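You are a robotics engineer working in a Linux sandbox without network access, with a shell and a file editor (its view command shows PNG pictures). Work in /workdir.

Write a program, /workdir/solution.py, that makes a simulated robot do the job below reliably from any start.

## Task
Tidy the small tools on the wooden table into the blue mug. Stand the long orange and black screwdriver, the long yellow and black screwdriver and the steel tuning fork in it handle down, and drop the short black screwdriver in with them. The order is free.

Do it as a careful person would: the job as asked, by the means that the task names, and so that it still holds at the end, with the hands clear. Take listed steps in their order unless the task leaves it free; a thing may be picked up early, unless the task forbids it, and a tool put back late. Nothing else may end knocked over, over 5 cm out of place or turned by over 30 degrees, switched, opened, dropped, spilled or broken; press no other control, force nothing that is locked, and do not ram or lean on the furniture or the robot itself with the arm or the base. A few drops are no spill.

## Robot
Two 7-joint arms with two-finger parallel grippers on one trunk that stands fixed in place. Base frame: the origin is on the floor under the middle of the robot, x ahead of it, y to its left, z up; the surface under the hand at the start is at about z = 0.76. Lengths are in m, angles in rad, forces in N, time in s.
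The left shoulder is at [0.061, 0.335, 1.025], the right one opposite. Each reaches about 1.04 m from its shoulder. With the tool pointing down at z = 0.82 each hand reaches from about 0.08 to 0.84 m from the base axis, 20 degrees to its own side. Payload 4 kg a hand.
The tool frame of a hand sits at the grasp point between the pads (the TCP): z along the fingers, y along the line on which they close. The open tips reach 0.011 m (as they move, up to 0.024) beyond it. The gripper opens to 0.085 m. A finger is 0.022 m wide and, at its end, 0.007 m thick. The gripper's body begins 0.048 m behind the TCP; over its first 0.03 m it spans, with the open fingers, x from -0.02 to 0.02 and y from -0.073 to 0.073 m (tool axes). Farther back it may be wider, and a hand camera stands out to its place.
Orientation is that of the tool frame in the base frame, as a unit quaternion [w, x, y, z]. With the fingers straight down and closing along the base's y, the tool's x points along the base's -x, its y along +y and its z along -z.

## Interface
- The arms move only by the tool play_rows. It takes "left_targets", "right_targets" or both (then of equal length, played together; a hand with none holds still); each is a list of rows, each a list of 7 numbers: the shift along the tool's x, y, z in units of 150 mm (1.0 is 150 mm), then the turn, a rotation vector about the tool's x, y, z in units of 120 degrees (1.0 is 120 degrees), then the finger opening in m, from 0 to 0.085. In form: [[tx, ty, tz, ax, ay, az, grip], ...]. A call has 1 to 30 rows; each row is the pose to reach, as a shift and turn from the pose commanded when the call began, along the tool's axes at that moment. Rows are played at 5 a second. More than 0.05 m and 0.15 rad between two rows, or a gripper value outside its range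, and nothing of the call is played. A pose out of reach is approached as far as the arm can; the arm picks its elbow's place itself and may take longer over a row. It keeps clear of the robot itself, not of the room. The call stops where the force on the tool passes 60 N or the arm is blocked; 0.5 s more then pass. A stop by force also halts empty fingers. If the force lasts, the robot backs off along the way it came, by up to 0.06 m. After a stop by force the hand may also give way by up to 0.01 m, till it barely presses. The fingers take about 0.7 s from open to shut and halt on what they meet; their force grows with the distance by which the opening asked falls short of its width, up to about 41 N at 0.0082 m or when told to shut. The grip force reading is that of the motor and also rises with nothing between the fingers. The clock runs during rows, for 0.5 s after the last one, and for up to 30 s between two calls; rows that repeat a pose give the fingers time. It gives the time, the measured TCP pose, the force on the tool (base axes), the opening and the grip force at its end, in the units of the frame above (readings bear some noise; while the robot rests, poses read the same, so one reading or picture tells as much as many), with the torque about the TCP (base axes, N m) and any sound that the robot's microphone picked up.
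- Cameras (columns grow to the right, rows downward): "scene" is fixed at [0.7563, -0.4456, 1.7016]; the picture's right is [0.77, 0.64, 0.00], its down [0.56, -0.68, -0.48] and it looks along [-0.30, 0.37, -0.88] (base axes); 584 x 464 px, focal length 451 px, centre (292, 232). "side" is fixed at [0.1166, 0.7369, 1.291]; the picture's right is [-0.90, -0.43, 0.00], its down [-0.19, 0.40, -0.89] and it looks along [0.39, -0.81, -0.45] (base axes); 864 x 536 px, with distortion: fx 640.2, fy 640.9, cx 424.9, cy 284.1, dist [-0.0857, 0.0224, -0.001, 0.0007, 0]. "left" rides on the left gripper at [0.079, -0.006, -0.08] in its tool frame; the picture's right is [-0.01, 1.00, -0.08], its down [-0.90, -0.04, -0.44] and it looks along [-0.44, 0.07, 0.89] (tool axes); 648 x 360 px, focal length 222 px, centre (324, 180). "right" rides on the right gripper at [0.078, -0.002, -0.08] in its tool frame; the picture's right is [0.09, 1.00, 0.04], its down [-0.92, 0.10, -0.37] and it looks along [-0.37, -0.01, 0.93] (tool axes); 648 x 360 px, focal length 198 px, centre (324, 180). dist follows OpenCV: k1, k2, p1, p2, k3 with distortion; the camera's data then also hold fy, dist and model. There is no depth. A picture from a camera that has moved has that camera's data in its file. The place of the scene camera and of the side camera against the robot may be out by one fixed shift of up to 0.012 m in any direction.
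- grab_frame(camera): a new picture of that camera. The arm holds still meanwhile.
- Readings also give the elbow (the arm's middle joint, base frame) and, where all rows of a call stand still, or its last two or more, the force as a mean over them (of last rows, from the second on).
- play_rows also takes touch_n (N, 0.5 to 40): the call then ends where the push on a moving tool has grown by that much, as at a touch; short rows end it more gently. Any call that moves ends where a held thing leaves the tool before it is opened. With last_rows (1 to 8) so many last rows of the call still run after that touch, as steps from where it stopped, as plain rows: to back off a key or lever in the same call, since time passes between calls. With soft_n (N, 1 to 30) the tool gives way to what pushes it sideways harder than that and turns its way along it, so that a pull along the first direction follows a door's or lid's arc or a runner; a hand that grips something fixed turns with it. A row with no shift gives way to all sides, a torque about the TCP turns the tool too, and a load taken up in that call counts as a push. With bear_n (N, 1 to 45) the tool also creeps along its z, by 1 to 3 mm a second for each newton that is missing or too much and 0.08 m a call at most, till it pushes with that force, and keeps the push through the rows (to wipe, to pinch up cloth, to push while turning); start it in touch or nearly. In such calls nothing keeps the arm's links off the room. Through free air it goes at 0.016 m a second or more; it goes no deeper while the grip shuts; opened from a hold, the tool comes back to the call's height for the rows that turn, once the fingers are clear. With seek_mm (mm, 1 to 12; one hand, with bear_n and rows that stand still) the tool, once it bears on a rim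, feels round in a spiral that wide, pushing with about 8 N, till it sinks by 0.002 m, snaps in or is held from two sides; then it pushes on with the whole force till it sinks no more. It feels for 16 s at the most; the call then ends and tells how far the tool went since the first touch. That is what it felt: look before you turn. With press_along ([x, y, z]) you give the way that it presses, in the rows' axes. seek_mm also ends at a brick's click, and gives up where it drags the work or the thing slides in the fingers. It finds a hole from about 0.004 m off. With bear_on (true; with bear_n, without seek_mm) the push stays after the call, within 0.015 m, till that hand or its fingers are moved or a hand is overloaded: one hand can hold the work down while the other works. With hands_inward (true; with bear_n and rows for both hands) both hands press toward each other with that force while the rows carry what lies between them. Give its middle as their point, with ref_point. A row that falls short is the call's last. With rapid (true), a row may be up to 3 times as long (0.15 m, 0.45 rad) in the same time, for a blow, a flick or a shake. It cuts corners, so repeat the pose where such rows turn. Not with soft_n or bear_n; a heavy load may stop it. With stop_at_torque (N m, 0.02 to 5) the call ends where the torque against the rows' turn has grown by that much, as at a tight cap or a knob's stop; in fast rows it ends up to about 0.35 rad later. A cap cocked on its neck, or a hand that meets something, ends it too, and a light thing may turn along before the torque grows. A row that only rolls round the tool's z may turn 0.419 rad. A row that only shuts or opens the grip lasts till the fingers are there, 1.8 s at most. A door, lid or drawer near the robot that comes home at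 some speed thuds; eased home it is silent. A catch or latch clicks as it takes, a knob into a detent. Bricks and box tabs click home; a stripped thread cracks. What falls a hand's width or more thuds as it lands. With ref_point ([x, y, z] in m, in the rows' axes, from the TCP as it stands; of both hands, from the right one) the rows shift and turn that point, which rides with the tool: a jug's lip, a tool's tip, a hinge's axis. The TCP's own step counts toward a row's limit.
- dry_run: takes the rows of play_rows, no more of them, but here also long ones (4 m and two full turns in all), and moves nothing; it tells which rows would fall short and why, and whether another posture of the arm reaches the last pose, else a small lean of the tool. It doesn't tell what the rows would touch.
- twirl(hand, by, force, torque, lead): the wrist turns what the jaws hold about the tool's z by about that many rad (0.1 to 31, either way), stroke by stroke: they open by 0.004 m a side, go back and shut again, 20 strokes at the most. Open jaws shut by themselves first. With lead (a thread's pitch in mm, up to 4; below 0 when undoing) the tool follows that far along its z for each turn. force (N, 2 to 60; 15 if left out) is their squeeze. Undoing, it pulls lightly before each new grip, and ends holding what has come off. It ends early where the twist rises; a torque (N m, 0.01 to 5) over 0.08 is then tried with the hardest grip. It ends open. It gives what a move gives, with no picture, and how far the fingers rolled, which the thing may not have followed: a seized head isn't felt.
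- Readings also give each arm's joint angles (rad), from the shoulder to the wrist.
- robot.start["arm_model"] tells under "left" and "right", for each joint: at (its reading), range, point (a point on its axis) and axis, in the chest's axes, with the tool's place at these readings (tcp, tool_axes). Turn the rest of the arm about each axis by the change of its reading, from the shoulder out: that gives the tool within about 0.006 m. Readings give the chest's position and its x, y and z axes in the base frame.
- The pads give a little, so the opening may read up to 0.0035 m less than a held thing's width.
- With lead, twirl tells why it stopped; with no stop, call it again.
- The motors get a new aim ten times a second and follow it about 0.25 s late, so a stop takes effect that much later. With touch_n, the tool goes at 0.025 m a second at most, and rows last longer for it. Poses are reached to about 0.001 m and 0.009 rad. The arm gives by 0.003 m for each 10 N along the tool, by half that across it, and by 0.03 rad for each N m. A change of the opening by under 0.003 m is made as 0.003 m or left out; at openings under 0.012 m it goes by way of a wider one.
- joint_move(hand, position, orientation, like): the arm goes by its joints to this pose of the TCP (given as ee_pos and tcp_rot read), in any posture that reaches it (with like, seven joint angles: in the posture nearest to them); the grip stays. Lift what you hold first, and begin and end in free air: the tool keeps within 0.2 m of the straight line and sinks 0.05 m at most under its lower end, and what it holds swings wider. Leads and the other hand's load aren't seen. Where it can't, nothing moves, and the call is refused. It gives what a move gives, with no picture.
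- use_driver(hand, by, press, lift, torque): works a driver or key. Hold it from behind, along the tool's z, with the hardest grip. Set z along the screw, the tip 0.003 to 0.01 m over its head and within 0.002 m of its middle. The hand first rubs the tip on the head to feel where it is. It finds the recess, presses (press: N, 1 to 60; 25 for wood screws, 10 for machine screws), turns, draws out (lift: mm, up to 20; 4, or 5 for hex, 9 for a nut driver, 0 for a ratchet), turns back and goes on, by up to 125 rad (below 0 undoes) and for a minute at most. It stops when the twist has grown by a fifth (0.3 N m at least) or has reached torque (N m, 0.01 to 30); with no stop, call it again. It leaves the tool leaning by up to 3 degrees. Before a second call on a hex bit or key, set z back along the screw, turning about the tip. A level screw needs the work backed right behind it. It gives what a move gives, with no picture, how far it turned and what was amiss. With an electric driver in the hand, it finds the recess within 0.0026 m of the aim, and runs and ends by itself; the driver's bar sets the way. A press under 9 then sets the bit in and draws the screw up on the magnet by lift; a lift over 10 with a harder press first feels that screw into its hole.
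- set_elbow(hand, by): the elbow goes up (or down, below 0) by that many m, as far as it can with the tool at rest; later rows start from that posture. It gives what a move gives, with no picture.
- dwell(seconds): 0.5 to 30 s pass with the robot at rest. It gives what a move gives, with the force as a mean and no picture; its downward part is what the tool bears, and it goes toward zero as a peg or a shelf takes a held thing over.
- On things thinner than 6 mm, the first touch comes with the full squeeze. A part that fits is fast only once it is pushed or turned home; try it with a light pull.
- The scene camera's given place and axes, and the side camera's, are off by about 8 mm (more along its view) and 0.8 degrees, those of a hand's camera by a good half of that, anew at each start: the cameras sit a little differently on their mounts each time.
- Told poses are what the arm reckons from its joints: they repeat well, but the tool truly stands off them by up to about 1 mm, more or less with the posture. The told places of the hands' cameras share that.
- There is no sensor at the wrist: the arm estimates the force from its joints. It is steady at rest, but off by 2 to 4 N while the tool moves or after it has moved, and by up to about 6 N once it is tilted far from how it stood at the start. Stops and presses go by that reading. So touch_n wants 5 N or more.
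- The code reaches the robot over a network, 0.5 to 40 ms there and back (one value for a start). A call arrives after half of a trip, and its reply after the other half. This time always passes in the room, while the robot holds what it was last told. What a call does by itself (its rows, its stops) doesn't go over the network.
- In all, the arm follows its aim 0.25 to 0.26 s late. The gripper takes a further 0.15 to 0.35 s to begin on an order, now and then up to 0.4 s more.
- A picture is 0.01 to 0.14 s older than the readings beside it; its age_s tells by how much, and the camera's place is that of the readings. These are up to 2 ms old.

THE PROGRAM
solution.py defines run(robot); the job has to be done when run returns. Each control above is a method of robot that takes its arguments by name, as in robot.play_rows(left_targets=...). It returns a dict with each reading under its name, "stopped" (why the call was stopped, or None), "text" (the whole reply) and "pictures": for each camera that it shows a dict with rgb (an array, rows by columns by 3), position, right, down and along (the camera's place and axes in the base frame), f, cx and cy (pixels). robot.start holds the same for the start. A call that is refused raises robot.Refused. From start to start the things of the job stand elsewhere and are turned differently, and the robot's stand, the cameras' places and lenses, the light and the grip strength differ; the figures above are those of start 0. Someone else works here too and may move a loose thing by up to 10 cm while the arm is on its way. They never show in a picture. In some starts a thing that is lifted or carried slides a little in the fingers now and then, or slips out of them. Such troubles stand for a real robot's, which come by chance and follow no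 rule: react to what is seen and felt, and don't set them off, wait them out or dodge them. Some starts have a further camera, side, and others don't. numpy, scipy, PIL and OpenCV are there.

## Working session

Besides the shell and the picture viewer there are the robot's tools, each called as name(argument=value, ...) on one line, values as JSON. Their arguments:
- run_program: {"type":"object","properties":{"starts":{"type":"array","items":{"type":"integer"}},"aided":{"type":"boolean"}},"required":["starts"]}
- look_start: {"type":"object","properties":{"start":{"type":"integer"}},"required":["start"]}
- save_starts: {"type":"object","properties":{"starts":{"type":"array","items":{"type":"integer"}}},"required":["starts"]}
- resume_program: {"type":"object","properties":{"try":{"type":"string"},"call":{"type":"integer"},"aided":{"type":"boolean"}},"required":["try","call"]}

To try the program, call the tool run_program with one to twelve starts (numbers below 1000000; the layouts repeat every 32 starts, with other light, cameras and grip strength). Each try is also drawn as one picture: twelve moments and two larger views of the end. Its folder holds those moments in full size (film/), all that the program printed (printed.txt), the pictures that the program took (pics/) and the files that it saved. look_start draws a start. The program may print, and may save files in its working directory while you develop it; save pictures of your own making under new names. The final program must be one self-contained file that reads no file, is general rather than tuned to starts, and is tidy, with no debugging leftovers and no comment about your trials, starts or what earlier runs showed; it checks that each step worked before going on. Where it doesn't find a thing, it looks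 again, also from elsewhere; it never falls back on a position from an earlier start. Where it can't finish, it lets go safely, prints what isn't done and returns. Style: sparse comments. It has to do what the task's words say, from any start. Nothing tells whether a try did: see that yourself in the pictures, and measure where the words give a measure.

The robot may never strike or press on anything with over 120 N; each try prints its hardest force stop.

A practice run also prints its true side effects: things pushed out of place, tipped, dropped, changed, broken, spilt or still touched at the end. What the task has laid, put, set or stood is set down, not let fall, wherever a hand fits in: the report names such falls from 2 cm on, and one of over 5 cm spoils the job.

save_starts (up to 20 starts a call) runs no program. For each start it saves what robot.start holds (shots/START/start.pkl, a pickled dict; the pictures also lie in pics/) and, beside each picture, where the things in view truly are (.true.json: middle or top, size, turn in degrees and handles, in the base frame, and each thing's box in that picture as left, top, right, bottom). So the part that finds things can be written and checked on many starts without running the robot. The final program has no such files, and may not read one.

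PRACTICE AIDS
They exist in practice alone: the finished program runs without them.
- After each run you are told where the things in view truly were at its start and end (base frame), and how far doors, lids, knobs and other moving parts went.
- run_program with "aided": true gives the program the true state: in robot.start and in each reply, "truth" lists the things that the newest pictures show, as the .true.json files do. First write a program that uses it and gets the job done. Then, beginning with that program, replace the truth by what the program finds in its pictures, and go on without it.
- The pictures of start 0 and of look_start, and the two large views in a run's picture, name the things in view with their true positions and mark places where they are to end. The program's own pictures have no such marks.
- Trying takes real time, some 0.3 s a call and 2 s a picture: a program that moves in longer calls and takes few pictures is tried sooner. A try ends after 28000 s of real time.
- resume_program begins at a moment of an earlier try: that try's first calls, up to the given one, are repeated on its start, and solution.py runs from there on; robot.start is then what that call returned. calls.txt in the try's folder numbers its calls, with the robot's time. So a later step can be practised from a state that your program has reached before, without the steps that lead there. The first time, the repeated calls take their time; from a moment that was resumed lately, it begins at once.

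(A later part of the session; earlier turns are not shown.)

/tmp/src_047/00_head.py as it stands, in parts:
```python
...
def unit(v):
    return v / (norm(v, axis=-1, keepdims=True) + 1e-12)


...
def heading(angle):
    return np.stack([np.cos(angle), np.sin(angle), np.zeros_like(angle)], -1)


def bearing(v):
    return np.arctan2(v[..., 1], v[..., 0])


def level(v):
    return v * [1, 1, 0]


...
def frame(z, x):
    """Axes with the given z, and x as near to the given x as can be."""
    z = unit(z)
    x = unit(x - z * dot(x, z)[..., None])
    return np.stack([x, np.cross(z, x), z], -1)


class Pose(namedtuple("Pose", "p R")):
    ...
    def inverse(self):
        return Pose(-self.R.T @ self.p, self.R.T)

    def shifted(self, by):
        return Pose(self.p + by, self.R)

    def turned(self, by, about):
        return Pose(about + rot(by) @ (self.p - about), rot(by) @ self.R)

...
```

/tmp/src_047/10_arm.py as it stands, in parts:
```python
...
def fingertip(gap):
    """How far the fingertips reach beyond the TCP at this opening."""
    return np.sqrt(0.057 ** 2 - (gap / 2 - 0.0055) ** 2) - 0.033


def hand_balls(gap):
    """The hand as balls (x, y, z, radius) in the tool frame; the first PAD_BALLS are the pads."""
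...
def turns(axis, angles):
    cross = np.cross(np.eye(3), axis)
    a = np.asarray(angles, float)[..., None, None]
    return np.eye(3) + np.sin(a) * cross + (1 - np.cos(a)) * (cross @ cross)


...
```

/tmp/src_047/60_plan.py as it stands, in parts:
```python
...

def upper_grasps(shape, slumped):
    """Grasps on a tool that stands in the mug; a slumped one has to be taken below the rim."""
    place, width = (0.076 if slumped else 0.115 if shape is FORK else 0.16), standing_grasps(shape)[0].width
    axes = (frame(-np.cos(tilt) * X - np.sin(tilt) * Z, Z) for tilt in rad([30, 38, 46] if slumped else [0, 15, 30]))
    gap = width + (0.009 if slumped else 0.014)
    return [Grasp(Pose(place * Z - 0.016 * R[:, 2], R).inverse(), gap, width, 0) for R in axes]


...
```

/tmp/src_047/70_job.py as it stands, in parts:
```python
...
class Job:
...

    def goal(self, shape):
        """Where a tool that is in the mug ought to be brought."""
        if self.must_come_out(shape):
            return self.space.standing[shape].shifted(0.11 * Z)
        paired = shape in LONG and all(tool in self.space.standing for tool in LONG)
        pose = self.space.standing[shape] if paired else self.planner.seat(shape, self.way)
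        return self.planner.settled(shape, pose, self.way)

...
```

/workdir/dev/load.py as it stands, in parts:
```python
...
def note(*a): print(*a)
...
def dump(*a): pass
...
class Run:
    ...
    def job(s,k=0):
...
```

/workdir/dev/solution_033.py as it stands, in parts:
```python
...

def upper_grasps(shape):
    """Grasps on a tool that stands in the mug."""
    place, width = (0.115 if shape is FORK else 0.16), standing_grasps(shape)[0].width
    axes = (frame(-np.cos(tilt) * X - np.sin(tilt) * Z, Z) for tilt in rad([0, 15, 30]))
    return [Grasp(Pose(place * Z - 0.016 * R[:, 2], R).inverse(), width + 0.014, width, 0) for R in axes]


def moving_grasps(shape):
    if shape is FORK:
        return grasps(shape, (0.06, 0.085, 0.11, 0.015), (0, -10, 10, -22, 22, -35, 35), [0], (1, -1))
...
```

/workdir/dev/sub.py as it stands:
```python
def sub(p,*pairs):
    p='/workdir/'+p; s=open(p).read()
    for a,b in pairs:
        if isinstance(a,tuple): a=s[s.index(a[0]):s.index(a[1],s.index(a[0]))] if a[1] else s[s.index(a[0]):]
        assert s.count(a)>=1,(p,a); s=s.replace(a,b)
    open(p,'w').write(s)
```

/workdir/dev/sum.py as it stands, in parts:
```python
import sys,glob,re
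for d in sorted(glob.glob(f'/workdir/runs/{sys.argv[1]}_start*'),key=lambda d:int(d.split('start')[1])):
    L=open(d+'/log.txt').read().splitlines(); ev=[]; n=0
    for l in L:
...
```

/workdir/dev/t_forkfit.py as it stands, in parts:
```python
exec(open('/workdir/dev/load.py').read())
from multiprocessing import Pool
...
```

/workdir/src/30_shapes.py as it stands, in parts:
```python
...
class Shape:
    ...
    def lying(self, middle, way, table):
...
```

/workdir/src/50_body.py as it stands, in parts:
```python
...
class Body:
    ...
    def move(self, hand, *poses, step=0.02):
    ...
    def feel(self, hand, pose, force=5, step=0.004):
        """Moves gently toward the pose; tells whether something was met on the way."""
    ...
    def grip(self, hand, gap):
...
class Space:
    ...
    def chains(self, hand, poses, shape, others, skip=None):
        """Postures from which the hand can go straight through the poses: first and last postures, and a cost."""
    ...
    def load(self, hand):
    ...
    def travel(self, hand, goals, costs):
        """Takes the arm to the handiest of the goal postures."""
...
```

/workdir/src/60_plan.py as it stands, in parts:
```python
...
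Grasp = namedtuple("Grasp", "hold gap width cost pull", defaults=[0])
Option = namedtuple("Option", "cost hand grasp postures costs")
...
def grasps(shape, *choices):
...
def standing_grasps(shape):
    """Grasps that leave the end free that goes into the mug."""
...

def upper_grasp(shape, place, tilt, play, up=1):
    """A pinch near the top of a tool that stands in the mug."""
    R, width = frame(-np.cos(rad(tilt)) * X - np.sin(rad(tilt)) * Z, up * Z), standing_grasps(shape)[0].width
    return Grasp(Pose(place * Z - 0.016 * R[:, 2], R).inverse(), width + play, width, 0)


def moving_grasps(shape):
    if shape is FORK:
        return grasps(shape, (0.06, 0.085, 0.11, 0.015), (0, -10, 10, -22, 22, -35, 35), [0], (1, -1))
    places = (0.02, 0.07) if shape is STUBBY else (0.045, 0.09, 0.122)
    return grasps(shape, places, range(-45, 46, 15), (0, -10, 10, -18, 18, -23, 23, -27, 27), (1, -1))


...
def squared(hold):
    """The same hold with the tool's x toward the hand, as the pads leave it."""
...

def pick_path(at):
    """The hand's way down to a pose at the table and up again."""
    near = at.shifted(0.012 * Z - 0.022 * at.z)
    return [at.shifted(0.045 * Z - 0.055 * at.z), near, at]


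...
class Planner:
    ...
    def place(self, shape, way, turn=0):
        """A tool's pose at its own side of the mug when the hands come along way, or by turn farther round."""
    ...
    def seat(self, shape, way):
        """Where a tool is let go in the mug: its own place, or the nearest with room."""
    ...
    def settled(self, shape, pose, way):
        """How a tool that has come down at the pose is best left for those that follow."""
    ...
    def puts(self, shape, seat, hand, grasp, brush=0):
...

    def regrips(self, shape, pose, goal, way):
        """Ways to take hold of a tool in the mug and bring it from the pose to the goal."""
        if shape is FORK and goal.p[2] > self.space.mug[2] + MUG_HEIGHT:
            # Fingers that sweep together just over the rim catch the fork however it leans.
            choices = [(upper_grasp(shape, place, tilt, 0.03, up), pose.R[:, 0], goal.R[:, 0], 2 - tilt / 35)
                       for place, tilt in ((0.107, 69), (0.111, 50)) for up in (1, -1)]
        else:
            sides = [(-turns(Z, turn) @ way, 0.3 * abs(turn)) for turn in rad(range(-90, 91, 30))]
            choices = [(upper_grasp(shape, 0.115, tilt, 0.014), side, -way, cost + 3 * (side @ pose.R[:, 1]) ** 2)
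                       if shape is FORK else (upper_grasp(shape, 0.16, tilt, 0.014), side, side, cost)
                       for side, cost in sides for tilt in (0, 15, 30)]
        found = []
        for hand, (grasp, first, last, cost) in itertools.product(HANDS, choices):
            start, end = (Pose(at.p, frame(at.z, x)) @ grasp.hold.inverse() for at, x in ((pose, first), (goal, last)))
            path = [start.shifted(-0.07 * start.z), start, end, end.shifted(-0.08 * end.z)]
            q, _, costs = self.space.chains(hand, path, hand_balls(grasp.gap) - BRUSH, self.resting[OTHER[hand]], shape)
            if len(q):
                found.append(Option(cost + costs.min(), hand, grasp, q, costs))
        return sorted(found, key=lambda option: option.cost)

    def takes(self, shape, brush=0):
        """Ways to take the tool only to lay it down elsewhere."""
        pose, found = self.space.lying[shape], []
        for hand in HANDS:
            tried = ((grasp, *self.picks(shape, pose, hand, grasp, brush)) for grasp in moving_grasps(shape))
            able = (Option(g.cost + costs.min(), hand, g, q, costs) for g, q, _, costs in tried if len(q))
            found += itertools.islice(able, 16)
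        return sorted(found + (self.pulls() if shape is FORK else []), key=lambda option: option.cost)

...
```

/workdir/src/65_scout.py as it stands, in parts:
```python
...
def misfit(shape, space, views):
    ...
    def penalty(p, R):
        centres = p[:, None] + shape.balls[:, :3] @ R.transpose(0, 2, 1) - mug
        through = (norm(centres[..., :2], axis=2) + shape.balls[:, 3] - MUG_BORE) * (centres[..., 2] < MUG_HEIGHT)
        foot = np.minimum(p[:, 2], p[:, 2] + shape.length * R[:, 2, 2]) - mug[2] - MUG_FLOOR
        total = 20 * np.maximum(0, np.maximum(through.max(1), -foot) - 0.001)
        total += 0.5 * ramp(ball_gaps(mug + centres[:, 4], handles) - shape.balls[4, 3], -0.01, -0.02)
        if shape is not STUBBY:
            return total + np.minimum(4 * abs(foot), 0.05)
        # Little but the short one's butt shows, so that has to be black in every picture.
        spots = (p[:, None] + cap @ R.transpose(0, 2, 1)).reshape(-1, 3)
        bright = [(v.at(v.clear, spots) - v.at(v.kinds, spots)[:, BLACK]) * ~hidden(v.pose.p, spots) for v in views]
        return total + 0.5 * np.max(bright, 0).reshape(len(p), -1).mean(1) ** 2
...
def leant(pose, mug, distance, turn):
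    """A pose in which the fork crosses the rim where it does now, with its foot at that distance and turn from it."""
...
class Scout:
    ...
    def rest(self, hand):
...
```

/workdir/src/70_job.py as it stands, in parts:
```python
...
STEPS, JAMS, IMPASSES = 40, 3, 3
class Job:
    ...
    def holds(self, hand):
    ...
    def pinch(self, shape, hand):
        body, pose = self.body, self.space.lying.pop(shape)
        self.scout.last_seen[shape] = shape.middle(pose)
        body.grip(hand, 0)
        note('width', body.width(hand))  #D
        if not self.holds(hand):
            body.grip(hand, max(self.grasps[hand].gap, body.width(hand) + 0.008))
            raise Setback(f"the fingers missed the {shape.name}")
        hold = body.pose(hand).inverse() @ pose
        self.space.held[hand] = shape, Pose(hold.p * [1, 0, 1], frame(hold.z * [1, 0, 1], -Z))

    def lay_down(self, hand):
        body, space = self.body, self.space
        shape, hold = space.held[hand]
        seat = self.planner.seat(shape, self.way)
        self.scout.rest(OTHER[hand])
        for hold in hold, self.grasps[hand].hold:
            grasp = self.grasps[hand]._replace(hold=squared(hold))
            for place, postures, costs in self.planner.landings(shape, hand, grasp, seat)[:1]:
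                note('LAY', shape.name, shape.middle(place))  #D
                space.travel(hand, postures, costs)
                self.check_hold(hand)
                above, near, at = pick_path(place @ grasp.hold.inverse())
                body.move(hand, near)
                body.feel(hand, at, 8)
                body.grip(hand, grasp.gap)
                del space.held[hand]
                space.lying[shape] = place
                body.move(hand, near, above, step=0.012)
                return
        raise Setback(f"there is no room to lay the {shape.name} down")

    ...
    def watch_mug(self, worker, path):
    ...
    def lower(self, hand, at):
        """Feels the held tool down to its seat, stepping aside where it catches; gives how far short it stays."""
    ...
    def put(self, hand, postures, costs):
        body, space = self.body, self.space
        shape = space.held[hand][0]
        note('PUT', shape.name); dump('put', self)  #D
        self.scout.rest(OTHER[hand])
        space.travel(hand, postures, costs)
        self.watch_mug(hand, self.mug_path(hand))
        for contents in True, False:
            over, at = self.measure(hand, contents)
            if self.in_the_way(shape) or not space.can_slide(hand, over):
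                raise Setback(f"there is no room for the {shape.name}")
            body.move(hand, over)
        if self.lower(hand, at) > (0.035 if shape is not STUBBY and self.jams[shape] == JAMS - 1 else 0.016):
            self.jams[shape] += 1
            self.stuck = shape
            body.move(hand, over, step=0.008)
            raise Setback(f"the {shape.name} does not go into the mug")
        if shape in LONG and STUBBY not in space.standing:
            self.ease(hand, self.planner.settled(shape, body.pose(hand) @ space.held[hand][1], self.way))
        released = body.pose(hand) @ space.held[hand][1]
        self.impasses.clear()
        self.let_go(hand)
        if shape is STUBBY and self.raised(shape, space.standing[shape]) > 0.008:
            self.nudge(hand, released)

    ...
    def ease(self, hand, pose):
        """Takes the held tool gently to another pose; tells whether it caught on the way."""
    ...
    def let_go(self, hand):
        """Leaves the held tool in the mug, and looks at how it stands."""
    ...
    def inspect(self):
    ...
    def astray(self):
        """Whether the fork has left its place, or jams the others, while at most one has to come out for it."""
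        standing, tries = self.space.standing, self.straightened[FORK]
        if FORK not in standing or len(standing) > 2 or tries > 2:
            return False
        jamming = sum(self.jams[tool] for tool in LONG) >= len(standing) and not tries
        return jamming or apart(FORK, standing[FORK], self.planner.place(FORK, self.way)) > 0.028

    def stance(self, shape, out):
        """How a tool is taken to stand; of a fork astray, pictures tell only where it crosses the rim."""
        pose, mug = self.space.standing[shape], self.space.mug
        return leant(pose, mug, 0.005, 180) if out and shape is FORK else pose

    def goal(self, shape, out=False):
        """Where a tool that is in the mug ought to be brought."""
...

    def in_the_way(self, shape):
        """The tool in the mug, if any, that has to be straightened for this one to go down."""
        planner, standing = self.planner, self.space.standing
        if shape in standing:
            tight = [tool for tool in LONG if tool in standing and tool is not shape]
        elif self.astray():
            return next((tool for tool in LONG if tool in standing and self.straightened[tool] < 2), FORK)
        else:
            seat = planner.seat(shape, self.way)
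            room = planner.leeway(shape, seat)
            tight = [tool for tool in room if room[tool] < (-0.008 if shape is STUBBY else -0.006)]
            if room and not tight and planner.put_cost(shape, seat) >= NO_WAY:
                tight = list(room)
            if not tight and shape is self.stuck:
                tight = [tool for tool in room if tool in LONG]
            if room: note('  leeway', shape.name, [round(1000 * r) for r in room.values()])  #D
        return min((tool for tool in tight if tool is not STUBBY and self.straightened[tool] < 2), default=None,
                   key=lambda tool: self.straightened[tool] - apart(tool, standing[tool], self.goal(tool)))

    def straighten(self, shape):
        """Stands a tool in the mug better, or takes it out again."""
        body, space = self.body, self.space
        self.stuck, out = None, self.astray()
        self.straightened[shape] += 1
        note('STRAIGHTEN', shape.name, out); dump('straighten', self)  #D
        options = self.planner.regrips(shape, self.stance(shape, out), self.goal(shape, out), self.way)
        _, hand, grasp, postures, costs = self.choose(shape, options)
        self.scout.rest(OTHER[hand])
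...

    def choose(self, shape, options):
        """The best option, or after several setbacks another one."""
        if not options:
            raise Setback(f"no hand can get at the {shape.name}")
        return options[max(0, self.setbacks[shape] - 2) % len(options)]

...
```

```bash
cd /workdir && python3 - <<'E'
exec(open('dev/sub.py').read())
sub('src/70_job.py',('self.way)) > 0.028','self.way)) > 0.024'),
('''        if self.lower(hand, at) > (0.035 if shape is not STUBBY and self.jams[shape] == JAMS - 1 else 0.016):''',
'''        lenient = shape is FORK or shape in LONG and self.jams[shape] == JAMS - 1
        if self.lower(hand, at) > (0.035 if lenient else 0.016):'''))
sub('src/65_scout.py',('np.minimum(4 * abs(foot), 0.05)','np.minimum(4 * abs(foot), 0.05 if shape in LONG else 1)'))
E
for r in 022 023 024 025 027 029 040 041 042 043 044 046; do python3 dev/sum.py $r 2>/dev/null | grep -oE "^0[0-9]+_start[0-9]+|down x[0-9] -?[0-9]+" | tr '\n' ' ' | sed -E 's/(0[0-9]+_start[0-9]+ )+(0[0-9]+_start)/\2/g'; echo; done
cat > dev/t_regrip.py <<'E'
exec(open('/workdir/dev/load.py').read())
for name in '047_start323 047_start38 047_start53 047_start59 047_start202'.split():
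    r=Run(name); j=r.job(0); sp=j.space; sp.lying.pop(FORK,0); o=[]
    for a in range(0,360,45):
        P=j.planner.place(FORK,j.way,rad(a)); sp.standing={FORK:P}
        op=j.planner.regrips(FORK,j.stance(FORK,True),j.goal(FORK,True),j.way)
        o.append((a,len(op),op and round(op[0].cost,1)))
    print(name,sp.mug,o)
    for x in op:
        H=j.stance(FORK,True)@x.grasp.hold.inverse(); sp.standing={}; seat=j.planner.seat(FORK,j.way)
        print('   ',x.hand,H.z,'tips',(H(np.array([[s*.011,0,fingertip(.02)] for s in(1,-1)]))-sp.mug)@frame(Z,level(P.z))[:,::2].round(3).tolist(),[len(j.planner.puts(FORK,seat,x.hand,x.grasp._replace(hold=x.grasp.hold.turned(Y*rad(s),.017*Z)),BRUSH)[0]) for s in(-14,0,14)]); sp.standing={FORK:P}
E
python3 dev/t_regrip.py | tr -s '\n ' | paste -sd' ' | sed 's/047_/\n047_/g'
```

```text
022_start6 down x5 0 022_start9 down x2 -2 
023_start8 down x6 65 down x5 2 down x6 -2 023_start10 down x3 1 023_start15 down x3 1 023_start16 down x2 0 023_start18 down x6 9 down x6 -2 023_start19 down x2 -1 down x3 -1 
024_start10 down x4 0 024_start32 down x6 6 024_start35 down x2 0 down x2 0 024_start38 down x2 3 down x3 3 024_start41 down x3 0 024_start45 
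025_start77 down x2 -3 
027_start30 down x2 1 down x6 11 
029_start52 down x3 2 029_start57 down x2 2 029_start58 down x3 0 029_start60 down x3 0 029_start61 down x2 0 029_start62 down x2 0 029_start63 
040_start207 down x4 7 
041_start202 down x2 0 041_start207 down x2 2 041_start208 
042_start208 down x5 1 
043_start203 down x2 8 043_start208 
044_start207 down x3 1 044_start208 down x2 4 
046_start454 

047_start323 [0.551 0.1 0.758] [(0, 6, 0.3), (45, 4, 0.3), (90, 4, 0.3), (135, 6, 0.3), (180, 6, 0.3), (225, 4, 0.3), (270, 6, 0.3), (315, 6, 0.3)]  left [-0. -0. -1.] tips [[0.022 0.099]  [0.044 0.099]] [25, 24, 26]  left [-0. -0. -1.] tips [[0.044 0.099]  [0.022 0.099]] [25, 24, 25]  left [ 0.266 0.187 -0.946] tips [[0.027 0.099]  [0.048 0.106]] [24, 26, 18]  left [ 0.266 0.187 -0.946] tips [[0.048 0.106]  [0.027 0.099]] [18, 26, 24]  right [ 0.266 0.187 -0.946] tips [[0.048 0.106]  [0.027 0.099]] [26, 24, 25]  right [ 0.266 0.187 -0.946] tips [[0.027 0.099]  [0.048 0.106]] [25, 24, 26] 
047_start38 [0.573 0.171 0.766] [(0, 6, 0.3), (45, 2, 0.3), (90, 2, 0.3), (135, 4, 0.3), (180, 4, 0.3), (225, 4, 0.3), (270, 4, 0.3), (315, 6, 0.3)]  left [-0. -0. -1.] tips [[0.044 0.099]  [0.022 0.099]] [24, 22, 29]  left [-0. -0. -1.] tips [[0.022 0.099]  [0.044 0.099]] [29, 22, 24]  left [ 0.266 0.187 -0.946] tips [[0.027 0.099]  [0.048 0.106]] [26, 26, 22]  left [ 0.266 0.187 -0.946] tips [[0.048 0.106]  [0.027 0.099]] [22, 26, 26]  right [ 0.266 0.187 -0.946] tips [[0.048 0.106]  [0.027 0.099]] [25, 27, 34]  right [ 0.266 0.187 -0.946] tips [[0.027 0.099]  [0.048 0.106]] [34, 27, 25] 
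047_start53 [0.798 0.147 0.761] [(0, 0, []), (45, 0, []), (90, 0, []), (135, 0, []), (180, 0, []), (225, 0, []), (270, 0, []), (315, 0, [])] 
047_start59 [ 0.586 -0.038 0.754] [(0, 6, 0.7), (45, 6, 0.7), (90, 6, 0.3), (135, 4, 0.3), (180, 4, 0.3), (225, 4, 0.3), (270, 6, 0.4), (315, 6, 0.7)]  right [ 0.32 -0.056 -0.946] tips [[0.027 0.099]  [0.048 0.106]] [30, 34, 38]  right [ 0.32 -0.056 -0.946] tips [[0.048 0.106]  [0.027 0.099]] [39, 35, 31]  left [ 0.32 -0.056 -0.946] tips [[0.048 0.106]  [0.027 0.099]] [20, 32, 36]  left [ 0.32 -0.056 -0.946] tips [[0.027 0.099]  [0.048 0.106]] [36, 32, 20]  right [-0. 0. -1.] tips [[0.022 0.099]  [0.044 0.099]] [18, 30, 34]  right [-0. 0. -1.] tips [[0.044 0.099]  [0.022 0.099]] [35, 31, 19] 
047_start202 [0.695 0.035 0.752] [(0, 4, 0.7), (45, 0, []), (90, 0, []), (135, 0, []), (180, 0, []), (225, 0, []), (270, 2, 0.7), (315, 2, 0.7)]  left [ 0.295 -0.137 -0.946] tips [[0.048 0.106]  [0.027 0.099]] [26, 26, 30]  left [ 0.295 -0.137 -0.946] tips [[0.027 0.099]  [0.048 0.106]] [30, 26, 26]
```

```bash
cd /workdir && python3 - <<'E'
exec(open('dev/sub.py').read())
sub('src/60_plan.py',
(('def upper_grasp(','def moving_grasps'),'''def upper_grasps(shape, pose, way):
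    """Grasps near the top of a tool that stands in the mug at the pose."""
    top, width = pose(Z * (0.115 if shape is FORK else 0.16)), standing_grasps(shape)[0].width
    for turn, tilt in itertools.product(rad(range(-90, 91, 30)), rad([0, 15, 30])):
        side = frame(pose.z, -turns(Z, turn) @ way)[:, 0]
        R = frame(-np.cos(tilt) * side - np.sin(tilt) * pose.z, pose.z)
        cost = 0.3 * abs(turn) + 3 * (shape is FORK) * (side @ pose.R[:, 1]) ** 2
        yield Grasp(Pose(top - 0.016 * R[:, 2], R).inverse() @ pose, width + 0.014, width, cost)


def rim_grasps(pose, mug):
    """Wide pinches just over the mug's rim, which catch the fork there however it leans."""
    out, width = unit(level(pose(0.1 * Z) - mug)), standing_grasps(FORK)[0].width
    for turn, lean, up in itertools.product(rad([0, -25, 25]), rad([0, -20, 20, -45, 45, -75, 75]), (1, -1)):
        R = turns(Z, bearing(out) + turn) @ turns(Y, lean) @ frame(-Z, up * X)
        pads = mug + 0.034 * out + Z * (MUG_HEIGHT + 0.003 + 0.011 * abs(R[2]).sum())
        hand = Pose(pads - R[:, 2] * (fingertip(width) - 0.011), R)
        yield Grasp(hand.inverse() @ pose, width + 0.03, width, abs(np.sin(2 * lean)) + 3 * abs(turn))


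'''),
('def pick_path(at):','''def centred(hold):
    """The hold once the pads have pushed the tool into the plane between them."""
    return squared(Pose(hold.p * [1, 0, 1], frame(hold.z * [1, 0, 1], Y)))


def pick_path(at):'''),
(('    def regrips(','    def takes('),'''    def regrips(self, shape, pose, goal, choices):
        """Ways to take hold of a tool in the mug and bring it from the pose to the goal."""
        found = []
        for hand, grasp in itertools.product(HANDS, choices):
            start, end = pose @ grasp.hold.inverse(), goal @ grasp.hold.inverse()
            path = [start.shifted(-0.08 * start.z), start, end]
            q, _, costs = self.space.chains(hand, path, hand_balls(grasp.gap) - BRUSH, self.resting[OTHER[hand]], shape)
            found += [Option(grasp.cost + costs.min(), hand, grasp, q, costs)] if len(q) else []
        return sorted(found, key=lambda option: option.cost)

'''))
sub('src/70_job.py',
('''        hold = body.pose(hand).inverse() @ pose
        self.space.held[hand] = shape, Pose(hold.p * [1, 0, 1], frame(hold.z * [1, 0, 1], -Z))
''','''        self.space.held[hand] = shape, centred(body.pose(hand).inverse() @ pose)
'''),
(('    def stance(self','    def in_the_way'),'''    def goal(self, shape):
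        """Where a tool that is in the mug ought to stand."""
        pose = self.space.standing[shape]
        paired = shape in LONG and all(tool in self.space.standing for tool in LONG)
        return self.planner.settled(shape, pose if paired else self.planner.seat(shape, self.way), self.way)

'''),
(('    def straighten(self','    def choose('),'''    def correction(self, shape, out, facing):
        """The poses from and to which a tool in the mug is taken; of a fork astray only its side is known well."""
        pose = self.space.standing[shape]
        pose = leant(pose, self.space.mug, 0.005, 180) if out and shape is FORK else pose
        return [Pose(at.p, frame(at.z, facing)) for at in (pose, pose.shifted(0.115 * Z) if out else self.goal(shape))]

    def regrip(self, shape, out):
        """Takes hold of a tool in the mug; gives the hand, and the poses from and to which to take the tool."""
        body, space, facing = self.body, self.space, -self.way
        pose, goal = self.correction(shape, out, facing)
        choices = rim_grasps(pose, space.mug) if out and shape is FORK else upper_grasps(shape, pose, self.way)
        _, hand, grasp, postures, costs = self.choose(shape, self.planner.regrips(shape, pose, goal, choices))
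        self.scout.rest(OTHER[hand])
        space.travel(hand, postures, costs)
        self.watch_mug(hand, [at @ grasp.hold.inverse() for at in (pose, goal)])
        self.inspect()
        pose, goal = self.correction(shape, out, facing)
        at = pose @ grasp.hold.inverse()
        body.gap[hand], self.grasps[hand] = grasp.gap, grasp
        body.move(hand, at.shifted(-0.05 * at.z), step=0.005)
        body.feel(hand, at)
        if norm(body.pose(hand).p - at.p) < 0.004:
            body.grip(hand, 0)
        note('width', body.width(hand), body.pose(hand).p - at.p, at.z)  #D
        if shape is FORK and 0.004 < body.width(hand) < grasp.width:
            self.grasps[hand] = grasp._replace(width=body.width(hand))
        space.held[hand] = shape, body.pose(hand).inverse() @ pose
        return hand, pose, goal

    def straighten(self, shape):
        """Stands a tool in the mug better, or lifts it out if the fork is astray."""
        space, out, self.stuck = self.space, self.astray(), None
        self.straightened[shape] += 1
        note('STRAIGHTEN', shape.name, out); dump('straighten', self)  #D
        hand, pose, goal = self.regrip(shape, out)
        if self.holds(hand):
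            caught = self.ease(hand, goal) and self.holds(hand)
            if out and not caught:
                del space.standing[shape]
                space.held[hand] = shape, centred(space.held[hand][1])
                self.inspect()
                return
            if out:
                self.ease(hand, pose)
        self.let_go(hand)

'''))
sub('src/70_job.py',('def correction(self, shape, out, facing):','def correction(self, shape, out):'),('self.correction(shape, out, facing)','self.correction(shape, out)'),
('body, space, facing = self.body, self.space, -self.way','body, space = self.body, self.space'),
('''        return [Pose(at.p, frame(at.z, facing)) for at in (pose, pose.shifted(0.115 * Z) if out else self.goal(shape))]''',
'''        goal = pose.shifted(0.115 * Z) if out else self.goal(shape)
        return [Pose(at.p, frame(at.z, -self.way)) for at in (pose, goal)]'''))
sub('src/60_plan.py',
(('def upper_grasps(','def rim_grasps'),'''def upper_grasps(shape):
    """Grasps near the top of a tool that stands in the mug."""
    (place, twist), width = (0.115, 2) if shape is FORK else (0.16, 0.3), standing_grasps(shape)[0].width
    for turn, tilt in itertools.product(rad(range(-90, 91, 30)), rad([0, 15, 30])):
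        R = frame(-np.cos(tilt) * heading(turn) - np.sin(tilt) * Z, Z)
        yield Grasp(Pose(place * Z - 0.016 * R[:, 2], R).inverse(), width + 0.014, width, twist * abs(turn))


'''))
sub('src/70_job.py',('upper_grasps(shape, pose, self.way)','upper_grasps(shape)'))
E
cat > dev/t_regrip.py <<'E'
exec(open('/workdir/dev/load.py').read())
for name in '047_start323 047_start38 047_start53 047_start59 047_start202'.split():
    r=Run(name); j=r.job(0); sp=j.space; sp.lying.pop(FORK,0); o=[]; t=time.time()
    for a in range(0,360,45):
        P=j.planner.place(FORK,j.way,rad(a)); sp.standing={FORK:P}; P,G=j.correction(FORK,True)
        op=j.planner.regrips(FORK,P,G,rim_grasps(P,sp.mug)); sp.standing={}; seat=j.planner.seat(FORK,j.way)
        o.append((a,len(op),*[(round(x.cost,1),round(np.degrees(np.arccos(-(P@x.grasp.hold.inverse()).z[2]*.99999))),[len(j.planner.puts(FORK,seat,x.hand,x.grasp._replace(hold=centred(x.grasp.hold).turned(Y*rad(s),.017*Z)),BRUSH)[0]) for s in(-14,0,14)]) for x in op[:1]]))
    print(name,sp.mug,o,round(time.time()-t))
E
python3 dev/t_regrip.py
```

```text
047_start323 [0.551 0.1   0.758] [(0, 53, (0.3, 0, [24, 24, 25])), (45, 48, (0.3, 0, [24, 24, 25])), (90, 48, (0.3, 0, [24, 24, 25])), (135, 54, (0.3, 0, [24, 24, 25])), (180, 55, (0.3, 0, [25, 24, 24])), (225, 46, (0.3, 0, [25, 24, 24])), (270, 44, (0.3, 0, [25, 24, 24])), (315, 50, (0.3, 0, [25, 24, 24]))] 13
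047_start38 [0.573 0.171 0.766] [(0, 42, (0.3, 0, [24, 22, 29])), (45, 31, (0.3, 0, [29, 22, 24])), (90, 34, (0.3, 0, [29, 22, 24])), (135, 47, (0.3, 0, [24, 22, 29])), (180, 46, (0.3, 0, [29, 22, 24])), (225, 28, (0.3, 0, [24, 22, 29])), (270, 32, (0.3, 0, [29, 22, 24])), (315, 43, (0.3, 0, [29, 22, 24]))] 11
047_start53 [0.798 0.147 0.761] [(0, 24, (0.8, 75, [0, 26, 27])), (45, 10, (1.1, 75, [0, 26, 36])), (90, 5, (2.2, 20, [0, 0, 0])), (135, 20, (0.7, 20, [0, 0, 0])), (180, 28, (0.7, 20, [0, 0, 0])), (225, 12, (1.1, 75, [0, 32, 30])), (270, 3, (1.3, 45, [26, 22, 26])), (315, 12, (1.2, 45, [26, 22, 26]))] 5
047_start59 [ 0.586 -0.038  0.754] [(0, 45, (0.3, 0, [35, 31, 19])), (45, 52, (0.3, 0, [35, 31, 19])), (90, 52, (0.3, 0, [32, 36, 27])), (135, 48, (0.3, 0, [35, 31, 19])), (180, 46, (0.3, 0, [18, 30, 34])), (225, 52, (0.3, 0, [18, 30, 34])), (270, 56, (0.3, 0, [18, 30, 34])), (315, 45, (0.3, 0, [18, 30, 34]))] 14
047_start202 [0.695 0.035 0.752] [(0, 34, (0.7, 75, [0, 18, 18])), (45, 26, (0.8, 75, [0, 18, 18])), (90, 26, (0.7, 20, [0, 0, 0])), (135, 36, (0.4, 0, [0, 32, 26])), (180, 42, (0.7, 20, [0, 0, 0])), (225, 28, (0.7, 20, [0, 0, 0])), (270, 24, (0.8, 20, [26, 26, 30])), (315, 28, (0.7, 75, [0, 10, 18]))] 9
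```

```bash
cd /workdir && python3 - <<'E'
exec(open('dev/sub.py').read())
sub('src/60_plan.py',
(('    def regrips(','    def takes('),'''    def regrips(self, shape, pose, goal, choices, seat):
        """Ways to bring a tool in the mug from the pose to the goal, first those that also reach the seat."""
        found = []
        for hand, grasp in itertools.product(HANDS, choices):
            start, end = pose @ grasp.hold.inverse(), goal @ grasp.hold.inverse()
            path = [start.shifted(-0.08 * start.z), start, end]
            q, _, costs = self.space.chains(hand, path, hand_balls(grasp.gap) - BRUSH, self.resting[OTHER[hand]], shape)
            if len(q):
                onward = self.puts(shape, seat, hand, grasp._replace(hold=centred(grasp.hold)))[2].min(initial=3)
                found.append(Option(grasp.cost + costs.min() + onward, hand, grasp, q, costs))
        return sorted(found, key=lambda option: option.cost)

'''))
sub('src/70_job.py',('''        _, hand, grasp, postures, costs = self.choose(shape, self.planner.regrips(shape, pose, goal, choices))
''','''        options = self.planner.regrips(shape, pose, goal, choices, self.planner.seat(shape, self.way))
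        _, hand, grasp, postures, costs = self.choose(shape, options)
'''))
E
sed -i 's/rim_grasps(P,sp.mug))/rim_grasps(P,sp.mug),j.planner.seat(FORK,j.way))/' dev/t_regrip.py; python3 dev/t_regrip.py | grep -E "53|202"
cat > dev/x_astray.py <<'E'

_let_go, _itw = Job.let_go, Job.in_the_way
X_ = dict(on=False, first=True)
def let_go(self, hand):
    shape, hold = self.space.held[hand]
    if shape is FORK and X_['first']:
        X_['first'] = False; k = int(self.space.mug[0] * 1e5) % 3; out = turns(Z, rad((-100, -20, -70)[k])) @ self.way
        note('x kind', k); X_['on'] = k == 1
        self.ease(hand, Pose(self.space.mug + Z * 0.008 + (0.004, -0.008, 0)[k] * out, frame(Z + 0.2 * out, -self.way)))
    if shape in LONG: X_['on'] = True
    _let_go(self, hand)
Job.let_go = let_go
Job.in_the_way = lambda self, shape: _itw(self, shape) if X_['on'] or self.jams else None
E
python3 dev/build.py dev/x_astray.py
```

```text
047_start323 [0.551 0.1   0.758] [(0, 53, (0.3, 0, [24, 24, 25])), (45, 48, (0.3, 0, [24, 24, 25])), (90, 48, (0.3, 0, [24, 24, 25])), (135, 54, (0.3, 0, [24, 24, 25])), (180, 55, (0.3, 0, [25, 24, 24])), (225, 46, (0.3, 0, [25, 24, 24])), (270, 44, (0.3, 0, [25, 24, 24])), (315, 50, (0.3, 0, [25, 24, 24]))] 29
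047_start53 [0.798 0.147 0.761] [(0, 24, (1.2, 45, [26, 22, 26])), (45, 10, (2.2, 75, [36, 26, 0])), (90, 5, (4.7, 75, [0, 28, 37])), (135, 20, (1.0, 75, [24, 26, 24])), (180, 28, (0.9, 75, [24, 26, 24])), (225, 12, (1.5, 75, [30, 32, 0])), (270, 3, (1.3, 45, [26, 22, 26])), (315, 12, (1.2, 45, [26, 22, 26]))] 10
047_start202 [0.695 0.035 0.752] [(0, 34, (0.8, 20, [30, 26, 26])), (45, 26, (0.9, 20, [32, 30, 25])), (90, 26, (1.1, 45, [0, 29, 26])), (135, 36, (0.6, 0, [0, 32, 26])), (180, 42, (0.9, 75, [32, 32, 30])), (225, 28, (0.9, 75, [32, 32, 30])), (270, 24, (0.8, 20, [26, 26, 30])), (315, 28, (0.8, 20, [26, 26, 30]))] 25
2027 lines
```

run_program(starts=[454,38,53,59,323,202], aided=true)

```text
start 454: the program ran to its end; ended at 473 s after 264 calls; force stops 0; side effects: none; picture: runs/053_start454/film.png
truly, at the start (base frame, m): cross screwdriver middle [0.308, 0.162, 0.781], turned -45.0 degrees; mug middle [0.573, 0.188, 0.813], turned 90.0 degrees; flat screwdriver middle [0.67, -0.16, 0.781], turned -163.0 degrees; tuning fork middle [0.362, -0.026, 0.768], turned -127.0 degrees; stubby screwdriver middle [0.486, -0.138, 0.782], turned 102.0 degrees; trumpet middle [0.382, 0.54, 0.823], turned -66.0 degrees; kitchen scale middle [0.424, -0.331, 0.774], turned -66.0 degrees
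truly, at the end (base frame, m): cross screwdriver middle [0.554, 0.18, 0.874], turned -120.0 degrees; mug middle [0.57, 0.189, 0.813], turned 86.0 degrees; flat screwdriver middle [0.588, 0.181, 0.878], turned 71.0 degrees; tuning fork middle [0.576, 0.197, 0.833], turned 69.0 degrees; stubby screwdriver middle [0.555, 0.155, 0.832], turned 179.0 degrees; trumpet middle [0.382, 0.54, 0.823], turned -66.0 degrees; kitchen scale tare button middle [0.368, -0.416, 0.784], slid to -0.0 (shut 0.0, open 0.002); kitchen scale middle [0.424, -0.331, 0.774], turned -66.0 degrees
truly, parts that move: kitchen scale tare button slides from 0 (shut) to 2 (open) mm: -0 at the start, -0 to -0 on the way, -0 at the end; trumpet third valve slides from 0 (shut) to 15 (open) mm: -0 at the start, -0 to -0 on the way, -0 at the end; trumpet second valve slides from 0 (shut) to 15 (open) mm: -0 at the start, -0 to -0 on the way, -0 at the end; trumpet first valve slides from 0 (shut) to 15 (open) mm: -0 at the start, -0 to -0 on the way, -0 at the end; trumpet case lid turns from 0 (shut) to 92 (open) degrees: -0 at the start, -0 to -0 on the way, -0 at the end

start 38: the program ran to its end; ended at 1015 s after 506 calls; force stops 0; side effects: none; picture: runs/053_start38/film.png
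truly, at the start (base frame, m): cross screwdriver middle [0.308, 0.162, 0.781], turned -45.0 degrees; mug middle [0.573, 0.189, 0.813], turned 90.0 degrees; flat screwdriver middle [0.67, -0.16, 0.781], turned -163.0 degrees; tuning fork middle [0.362, -0.026, 0.768], turned -127.0 degrees; stubby screwdriver middle [0.487, -0.138, 0.782], turned 103.0 degrees; trumpet middle [0.382, 0.54, 0.823], turned -66.0 degrees; kitchen scale middle [0.424, -0.331, 0.774], turned -66.0 degrees
truly, at the end (base frame, m): cross screwdriver middle [0.559, 0.186, 0.874], turned 78.0 degrees; mug middle [0.572, 0.188, 0.813], turned 90.0 degrees; flat screwdriver middle [0.591, 0.18, 0.879], turned 78.0 degrees; tuning fork middle [0.575, 0.196, 0.833], turned 99.0 degrees; stubby screwdriver middle [0.571, 0.146, 0.823], turned -58.0 degrees; trumpet middle [0.382, 0.54, 0.823], turned -66.0 degrees; kitchen scale tare button middle [0.368, -0.416, 0.784], slid to -0.0 (shut 0.0, open 0.002); kitchen scale middle [0.424, -0.331, 0.774], turned -66.0 degrees; trumpet third valve middle [0.435, 0.558, 0.789], slid to -0.0 (shut 0.0, open 0.015); trumpet second valve middle [0.424, 0.581, 0.788], slid to -0.0 (shut 0.0, open 0.015); trumpet first valve middle [0.414, 0.604, 0.788], slid to -0.0 (shut 0.0, open 0.015)
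truly, parts that move: kitchen scale tare button slides from 0 (shut) to 2 (open) mm: -0 at the start, -0 to -0 on the way, -0 at the end; trumpet third valve slides from 0 (shut) to 15 (open) mm: -0 at the start, -0 to -0 on the way, -0 at the end; trumpet second valve slides from 0 (shut) to 15 (open) mm: -0 at the start, -0 to -0 on the way, -0 at the end; trumpet first valve slides from 0 (shut) to 15 (open) mm: -0 at the start, -0 to -0 on the way, -0 at the end; trumpet case lid turns from 0 (shut) to 92 (open) degrees: -0 at the start, -0 to -0 on the way, -0 at the end

start 53: the program ran to its end; ended at 1033 s after 536 calls; force stops 0; side effects: none; picture: runs/053_start53/film.png
truly, at the start (base frame, m): cross screwdriver middle [0.57, 0.282, 0.775], turned -173.0 degrees; mug middle [0.791, 0.164, 0.808], turned 117.0 degrees; flat screwdriver middle [0.826, -0.084, 0.776], turned 18.0 degrees; tuning fork middle [0.441, 0.006, 0.763], turned 75.0 degrees; stubby screwdriver middle [0.352, -0.24, 0.777], turned 172.0 degrees; trumpet middle [0.483, 0.579, 0.818], turned -74.0 degrees; trumpet third valve middle [0.537, 0.59, 0.784], slid to -0.0 (shut 0.0, open 0.015)
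truly, at the end (base frame, m): cross screwdriver middle [0.802, 0.176, 0.868], turned 41.0 degrees; mug middle [0.79, 0.166, 0.808], turned 121.0 degrees; flat screwdriver middle [0.809, 0.138, 0.874], turned 166.0 degrees; tuning fork middle [0.816, 0.17, 0.827], turned 80.0 degrees; stubby screwdriver middle [0.779, 0.137, 0.826], turned -105.0 degrees; trumpet middle [0.483, 0.579, 0.818], turned -74.0 degrees; kitchen scale tare button middle [0.516, -0.339, 0.779], slid to -0.0 (shut 0.0, open 0.002)
truly, parts that move: trumpet third valve slides from 0 (shut) to 15 (open) mm: -0 at the start, -0 to -0 on the way, -0 at the end; kitchen scale tare button slides from 0 (shut) to 2 (open) mm: -0 at the start, -0 to -0 on the way, -0 at the end; trumpet second valve slides from 0 (shut) to 15 (open) mm: -0 at the start, -0 to -0 on the way, -0 at the end; trumpet case lid turns from 0 (shut) to 92 (open) degrees: -0 at the start, -0 to -0 on the way, -0 at the end; trumpet first valve slides from 0 (shut) to 15 (open) mm: -0 at the start, -0 to -0 on the way, -0 at the end

start 59: the program ran to its end; ended at 762 s after 395 calls; force stops 0; side effects: none; picture: runs/053_start59/film.png
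truly, at the start (base frame, m): cross screwdriver middle [0.408, 0.026, 0.769], turned 86.0 degrees; mug middle [0.569, -0.045, 0.801], turned -158.0 degrees; flat screwdriver middle [0.707, -0.023, 0.769], turned 96.0 degrees; tuning fork middle [0.459, -0.045, 0.757], turned -94.0 degrees; stubby screwdriver middle [0.292, -0.062, 0.77], turned 14.0 degrees; kitchen scale middle [0.412, -0.243, 0.763], turned -93.0 degrees; kitchen scale tare button middle [0.323, -0.294, 0.773], slid to -0.0 (shut 0.0, open 0.002); trumpet middle [0.469, 0.549, 0.812], turned -115.0 degrees
truly, at the end (base frame, m): cross screwdriver middle [0.575, -0.022, 0.862], turned -169.0 degrees; mug middle [0.568, -0.044, 0.801], turned -158.0 degrees; flat screwdriver middle [0.609, -0.042, 0.867], turned 32.0 degrees; tuning fork middle [0.605, -0.025, 0.822], turned 31.0 degrees; stubby screwdriver middle [0.565, -0.051, 0.82], turned 179.0 degrees; trumpet middle [0.469, 0.549, 0.812], turned -115.0 degrees; kitchen scale tare button middle [0.323, -0.294, 0.773], slid to -0.0 (shut 0.0, open 0.002); kitchen scale middle [0.412, -0.243, 0.763], turned -93.0 degrees
truly, parts that move: kitchen scale tare button slides from 0 (shut) to 2 (open) mm: -0 at the start, -0 to -0 on the way, -0 at the end; trumpet third valve slides from 0 (shut) to 15 (open) mm: -0 at the start, -0 to -0 on the way, -0 at the end; trumpet second valve slides from 0 (shut) to 15 (open) mm: -0 at the start, -0 to -0 on the way, -0 at the end; trumpet first valve slides from 0 (shut) to 15 (open) mm: -0 at the start, -0 to -0 on the way, -0 at the end; trumpet case lid turns from 0 (shut) to 92 (open) degrees: -0 at the start, -0 to -0 on the way, -0 at the end

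start 323: the program ran to its end; ended at 758 s after 411 calls; force stops 0; side effects: none; picture: runs/053_start323/film.png
truly, at the start (base frame, m): cross screwdriver middle [0.366, 0.061, 0.773], turned -17.0 degrees; mug middle [0.568, 0.096, 0.805], turned -10.0 degrees; flat screwdriver middle [0.743, -0.168, 0.773], turned -43.0 degrees; tuning fork middle [0.28, 0.18, 0.76], turned 126.0 degrees; stubby screwdriver middle [0.362, -0.102, 0.774], turned 106.0 degrees; kitchen scale middle [0.446, -0.323, 0.766], turned -90.0 degrees; kitchen scale tare button middle [0.36, -0.378, 0.777], slid to -0.0 (shut 0.0, open 0.002)
truly, at the end (base frame, m): cross screwdriver middle [0.525, 0.107, 0.866], turned -133.0 degrees; mug middle [0.561, 0.098, 0.805], turned -12.0 degrees; flat screwdriver middle [0.564, 0.114, 0.871], turned 71.0 degrees; tuning fork middle [0.551, 0.128, 0.825], turned 73.0 degrees; stubby screwdriver middle [0.539, 0.078, 0.821], turned -133.0 degrees; kitchen scale tare button middle [0.36, -0.378, 0.777], slid to -0.0 (shut 0.0, open 0.002); trumpet middle [0.403, 0.605, 0.816], turned -71.0 degrees; kitchen scale middle [0.446, -0.323, 0.766], turned -90.0 degrees
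truly, parts that move: kitchen scale tare button slides from 0 (shut) to 2 (open) mm: -0 at the start, -0 to -0 on the way, -0 at the end; trumpet third valve slides from 0 (shut) to 15 (open) mm: -0 at the start, -0 to -0 on the way, -0 at the end; trumpet second valve slides from 0 (shut) to 15 (open) mm: -0 at the start, -0 to -0 on the way, -0 at the end; trumpet case lid turns from 0 (shut) to 92 (open) degrees: -0 at the start, -0 to -0 on the way, -0 at the end; trumpet first valve slides from 0 (shut) to 15 (open) mm: -0 at the start, -0 to -0 on the way, -0 at the end

start 202: the program ran to its end; ended at 481 s after 242 calls; force stops 0; side effects: none; picture: runs/053_start202/film.png
truly, at the start (base frame, m): cross screwdriver middle [0.398, 0.163, 0.768], turned 7.0 degrees; mug middle [0.704, 0.05, 0.8], turned 56.0 degrees; flat screwdriver middle [0.806, -0.079, 0.768], turned 88.0 degrees; tuning fork middle [0.284, -0.078, 0.756], turned -37.0 degrees; stubby screwdriver middle [0.306, 0.023, 0.769], turned 159.0 degrees; kitchen scale middle [0.468, -0.257, 0.762], turned -94.0 degrees; kitchen scale tare button middle [0.379, -0.306, 0.772], slid to -0.0 (shut 0.0, open 0.002); trumpet middle [0.505, 0.589, 0.811], turned -89.0 degrees
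truly, at the end (base frame, m): cross screwdriver middle [0.692, 0.055, 0.861], turned 177.0 degrees; mug middle [0.704, 0.052, 0.8], turned 56.0 degrees; flat screwdriver middle [0.713, 0.025, 0.866], turned 13.0 degrees; tuning fork middle [0.72, 0.045, 0.82], turned 12.0 degrees; stubby screwdriver middle [0.67, 0.031, 0.813], turned 172.0 degrees; kitchen scale tare button middle [0.379, -0.306, 0.772], slid to -0.0 (shut 0.0, open 0.002); trumpet middle [0.505, 0.589, 0.811], turned -89.0 degrees; kitchen scale middle [0.468, -0.257, 0.762], turned -94.0 degrees
truly, parts that move: kitchen scale tare button slides from 0 (shut) to 2 (open) mm: -0 at the start, -0 to -0 on the way, -0 at the end; trumpet third valve slides from 0 (shut) to 15 (open) mm: -0 at the start, -0 to -0 on the way, -0 at the end; trumpet second valve slides from 0 (shut) to 15 (open) mm: -0 at the start, -0 to -0 on the way, -0 at the end; trumpet case lid turns from 0 (shut) to 92 (open) degrees: -0 at the start, -0 to -0 on the way, -0 at the end
```

```bash
cd /workdir && python3 dev/sum.py 053
```

```text
053_start38 [506 1015s] down x2 3; 50 x kind; 99 STRAIGHTEN orange; 115 LAY orange; !122 orange had to be laid down again; 122 STRAIGHTEN fork; 166 STRAIGHTEN fork; down x2 9; 211 STRAIGHTEN fork; down x2 11; !258 no clear way for arm; !258 no clear way for arm; !258 no clear way for arm; !258 no clear way for arm; !258 no clear way for arm; !258 no clear way for arm; !258 no clear way for arm; !258 no clear way for arm; !258 no clear way for arm; !258 no clear way for arm; !258 no clear way for arm; 325 REFUSED joint_move; down x2 4; !374 there is no room for short; 376 LAY short; !384 short had to be laid down again; 384 STRAIGHTEN yellow; !429 there is no room for short; 431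 LAY short; !439 short had to be laid down again; 439 STRAIGHTEN orange 
       mug [-1. -1. 0.] 0 | cros [ 12 17 109] 79 | flat [ 14 -16 114] 81 | tuni [26 4 68] 81 | stub [-24 -5 58] 83
053_start53 [536 1033s] !33 fork slipped out of fingers; 67 x kind; !94 orange slipped out of fingers; 98 NO LOOKOUT; !132 orange slipped out of fingers; 177 STRAIGHTEN orange; 200 LAY orange; !208 orange had to be laid down again; 208 STRAIGHTEN fork; 248 STRAIGHTEN fork; down x2 14; 354 LAY yellow; !361 yellow had to be laid down again; !373 yellow slipped out of fingers; 389 LAY yellow; !395 yellow had to be laid down again; down x2 6; 433 STRAIGHTEN yellow; 459 STRAIGHTEN orange; 522 NUDGE 0.01263472560227708 
       mug [0. 3. 0.] 0 | cros [ 9 24 108] 103 | flat [ 6 -15 114] 91 | tuni [21 14 67] 101 | stub [-23 -8 66] 85
053_start59 [395 762s] 49 x kind; !71 orange is not where it was; 112 STRAIGHTEN orange; 132 LAY orange; !140 orange had to be laid down again; 140 STRAIGHTEN fork; down x2 8; 201 LAY orange; !207 orange had to be laid down again; 265 REFUSED joint_move; !268 yellow slipped out of fingers; 289 LAY yellow; !295 yellow had to be laid down again; 365 NO LOOKOUT; 381 NUDGE 0.011113498886756617 
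       mug [-1. 1. 0.] 0 | cros [ -1 18 108] 93 | flat [ 19 -16 113] 100 | tuni [24 0 68] 90 | stub [-24 -2 66] 79
053_start202 [242 481s] 49 x kind; 57 STRAIGHTEN fork; !88 tool has turned in fingers 
       mug [0. 2. 0.] 0 | cros [ 3 18 108] 93 | flat [ 15 -17 113] 79 | tuni [27 1 67] 81 | stub [-25 0 60] 77
053_start323 [411 758s] 51 x kind; 59 STRAIGHTEN fork; !162 yellow slipped out of fingers; !181 yellow slipped out of fingers; !213 there is no room for yellow; 216 LAY yellow; !224 yellow had to be laid down again; 224 STRAIGHTEN orange; !303 short slipped out of fingers; 330 LAY short; !336 short had to be laid down again; 354 LAY short; !360 short had to be laid down again; 397 NUDGE 0.01177713303868711 
       mug [-7. 3. 0.] 0 | cros [ 0 19 109] 93 | flat [ 17 -17 114] 82 | tuni [27 0 68] 81 | stub [-24 -2 64] 71
053_start454 [264 473s] 50 x kind; 58 STRAIGHTEN fork; !87 tool has turned in fingers; !212 short slipped out of fingers; 251 NUDGE 0.01251684381295482 
       mug [-4. 1. 0.] 0 | cros [ 5 17 109] 93 | flat [ 14 -16 113] 76 | tuni [27 0 68] 82 | stub [-19 9 67] 70
```

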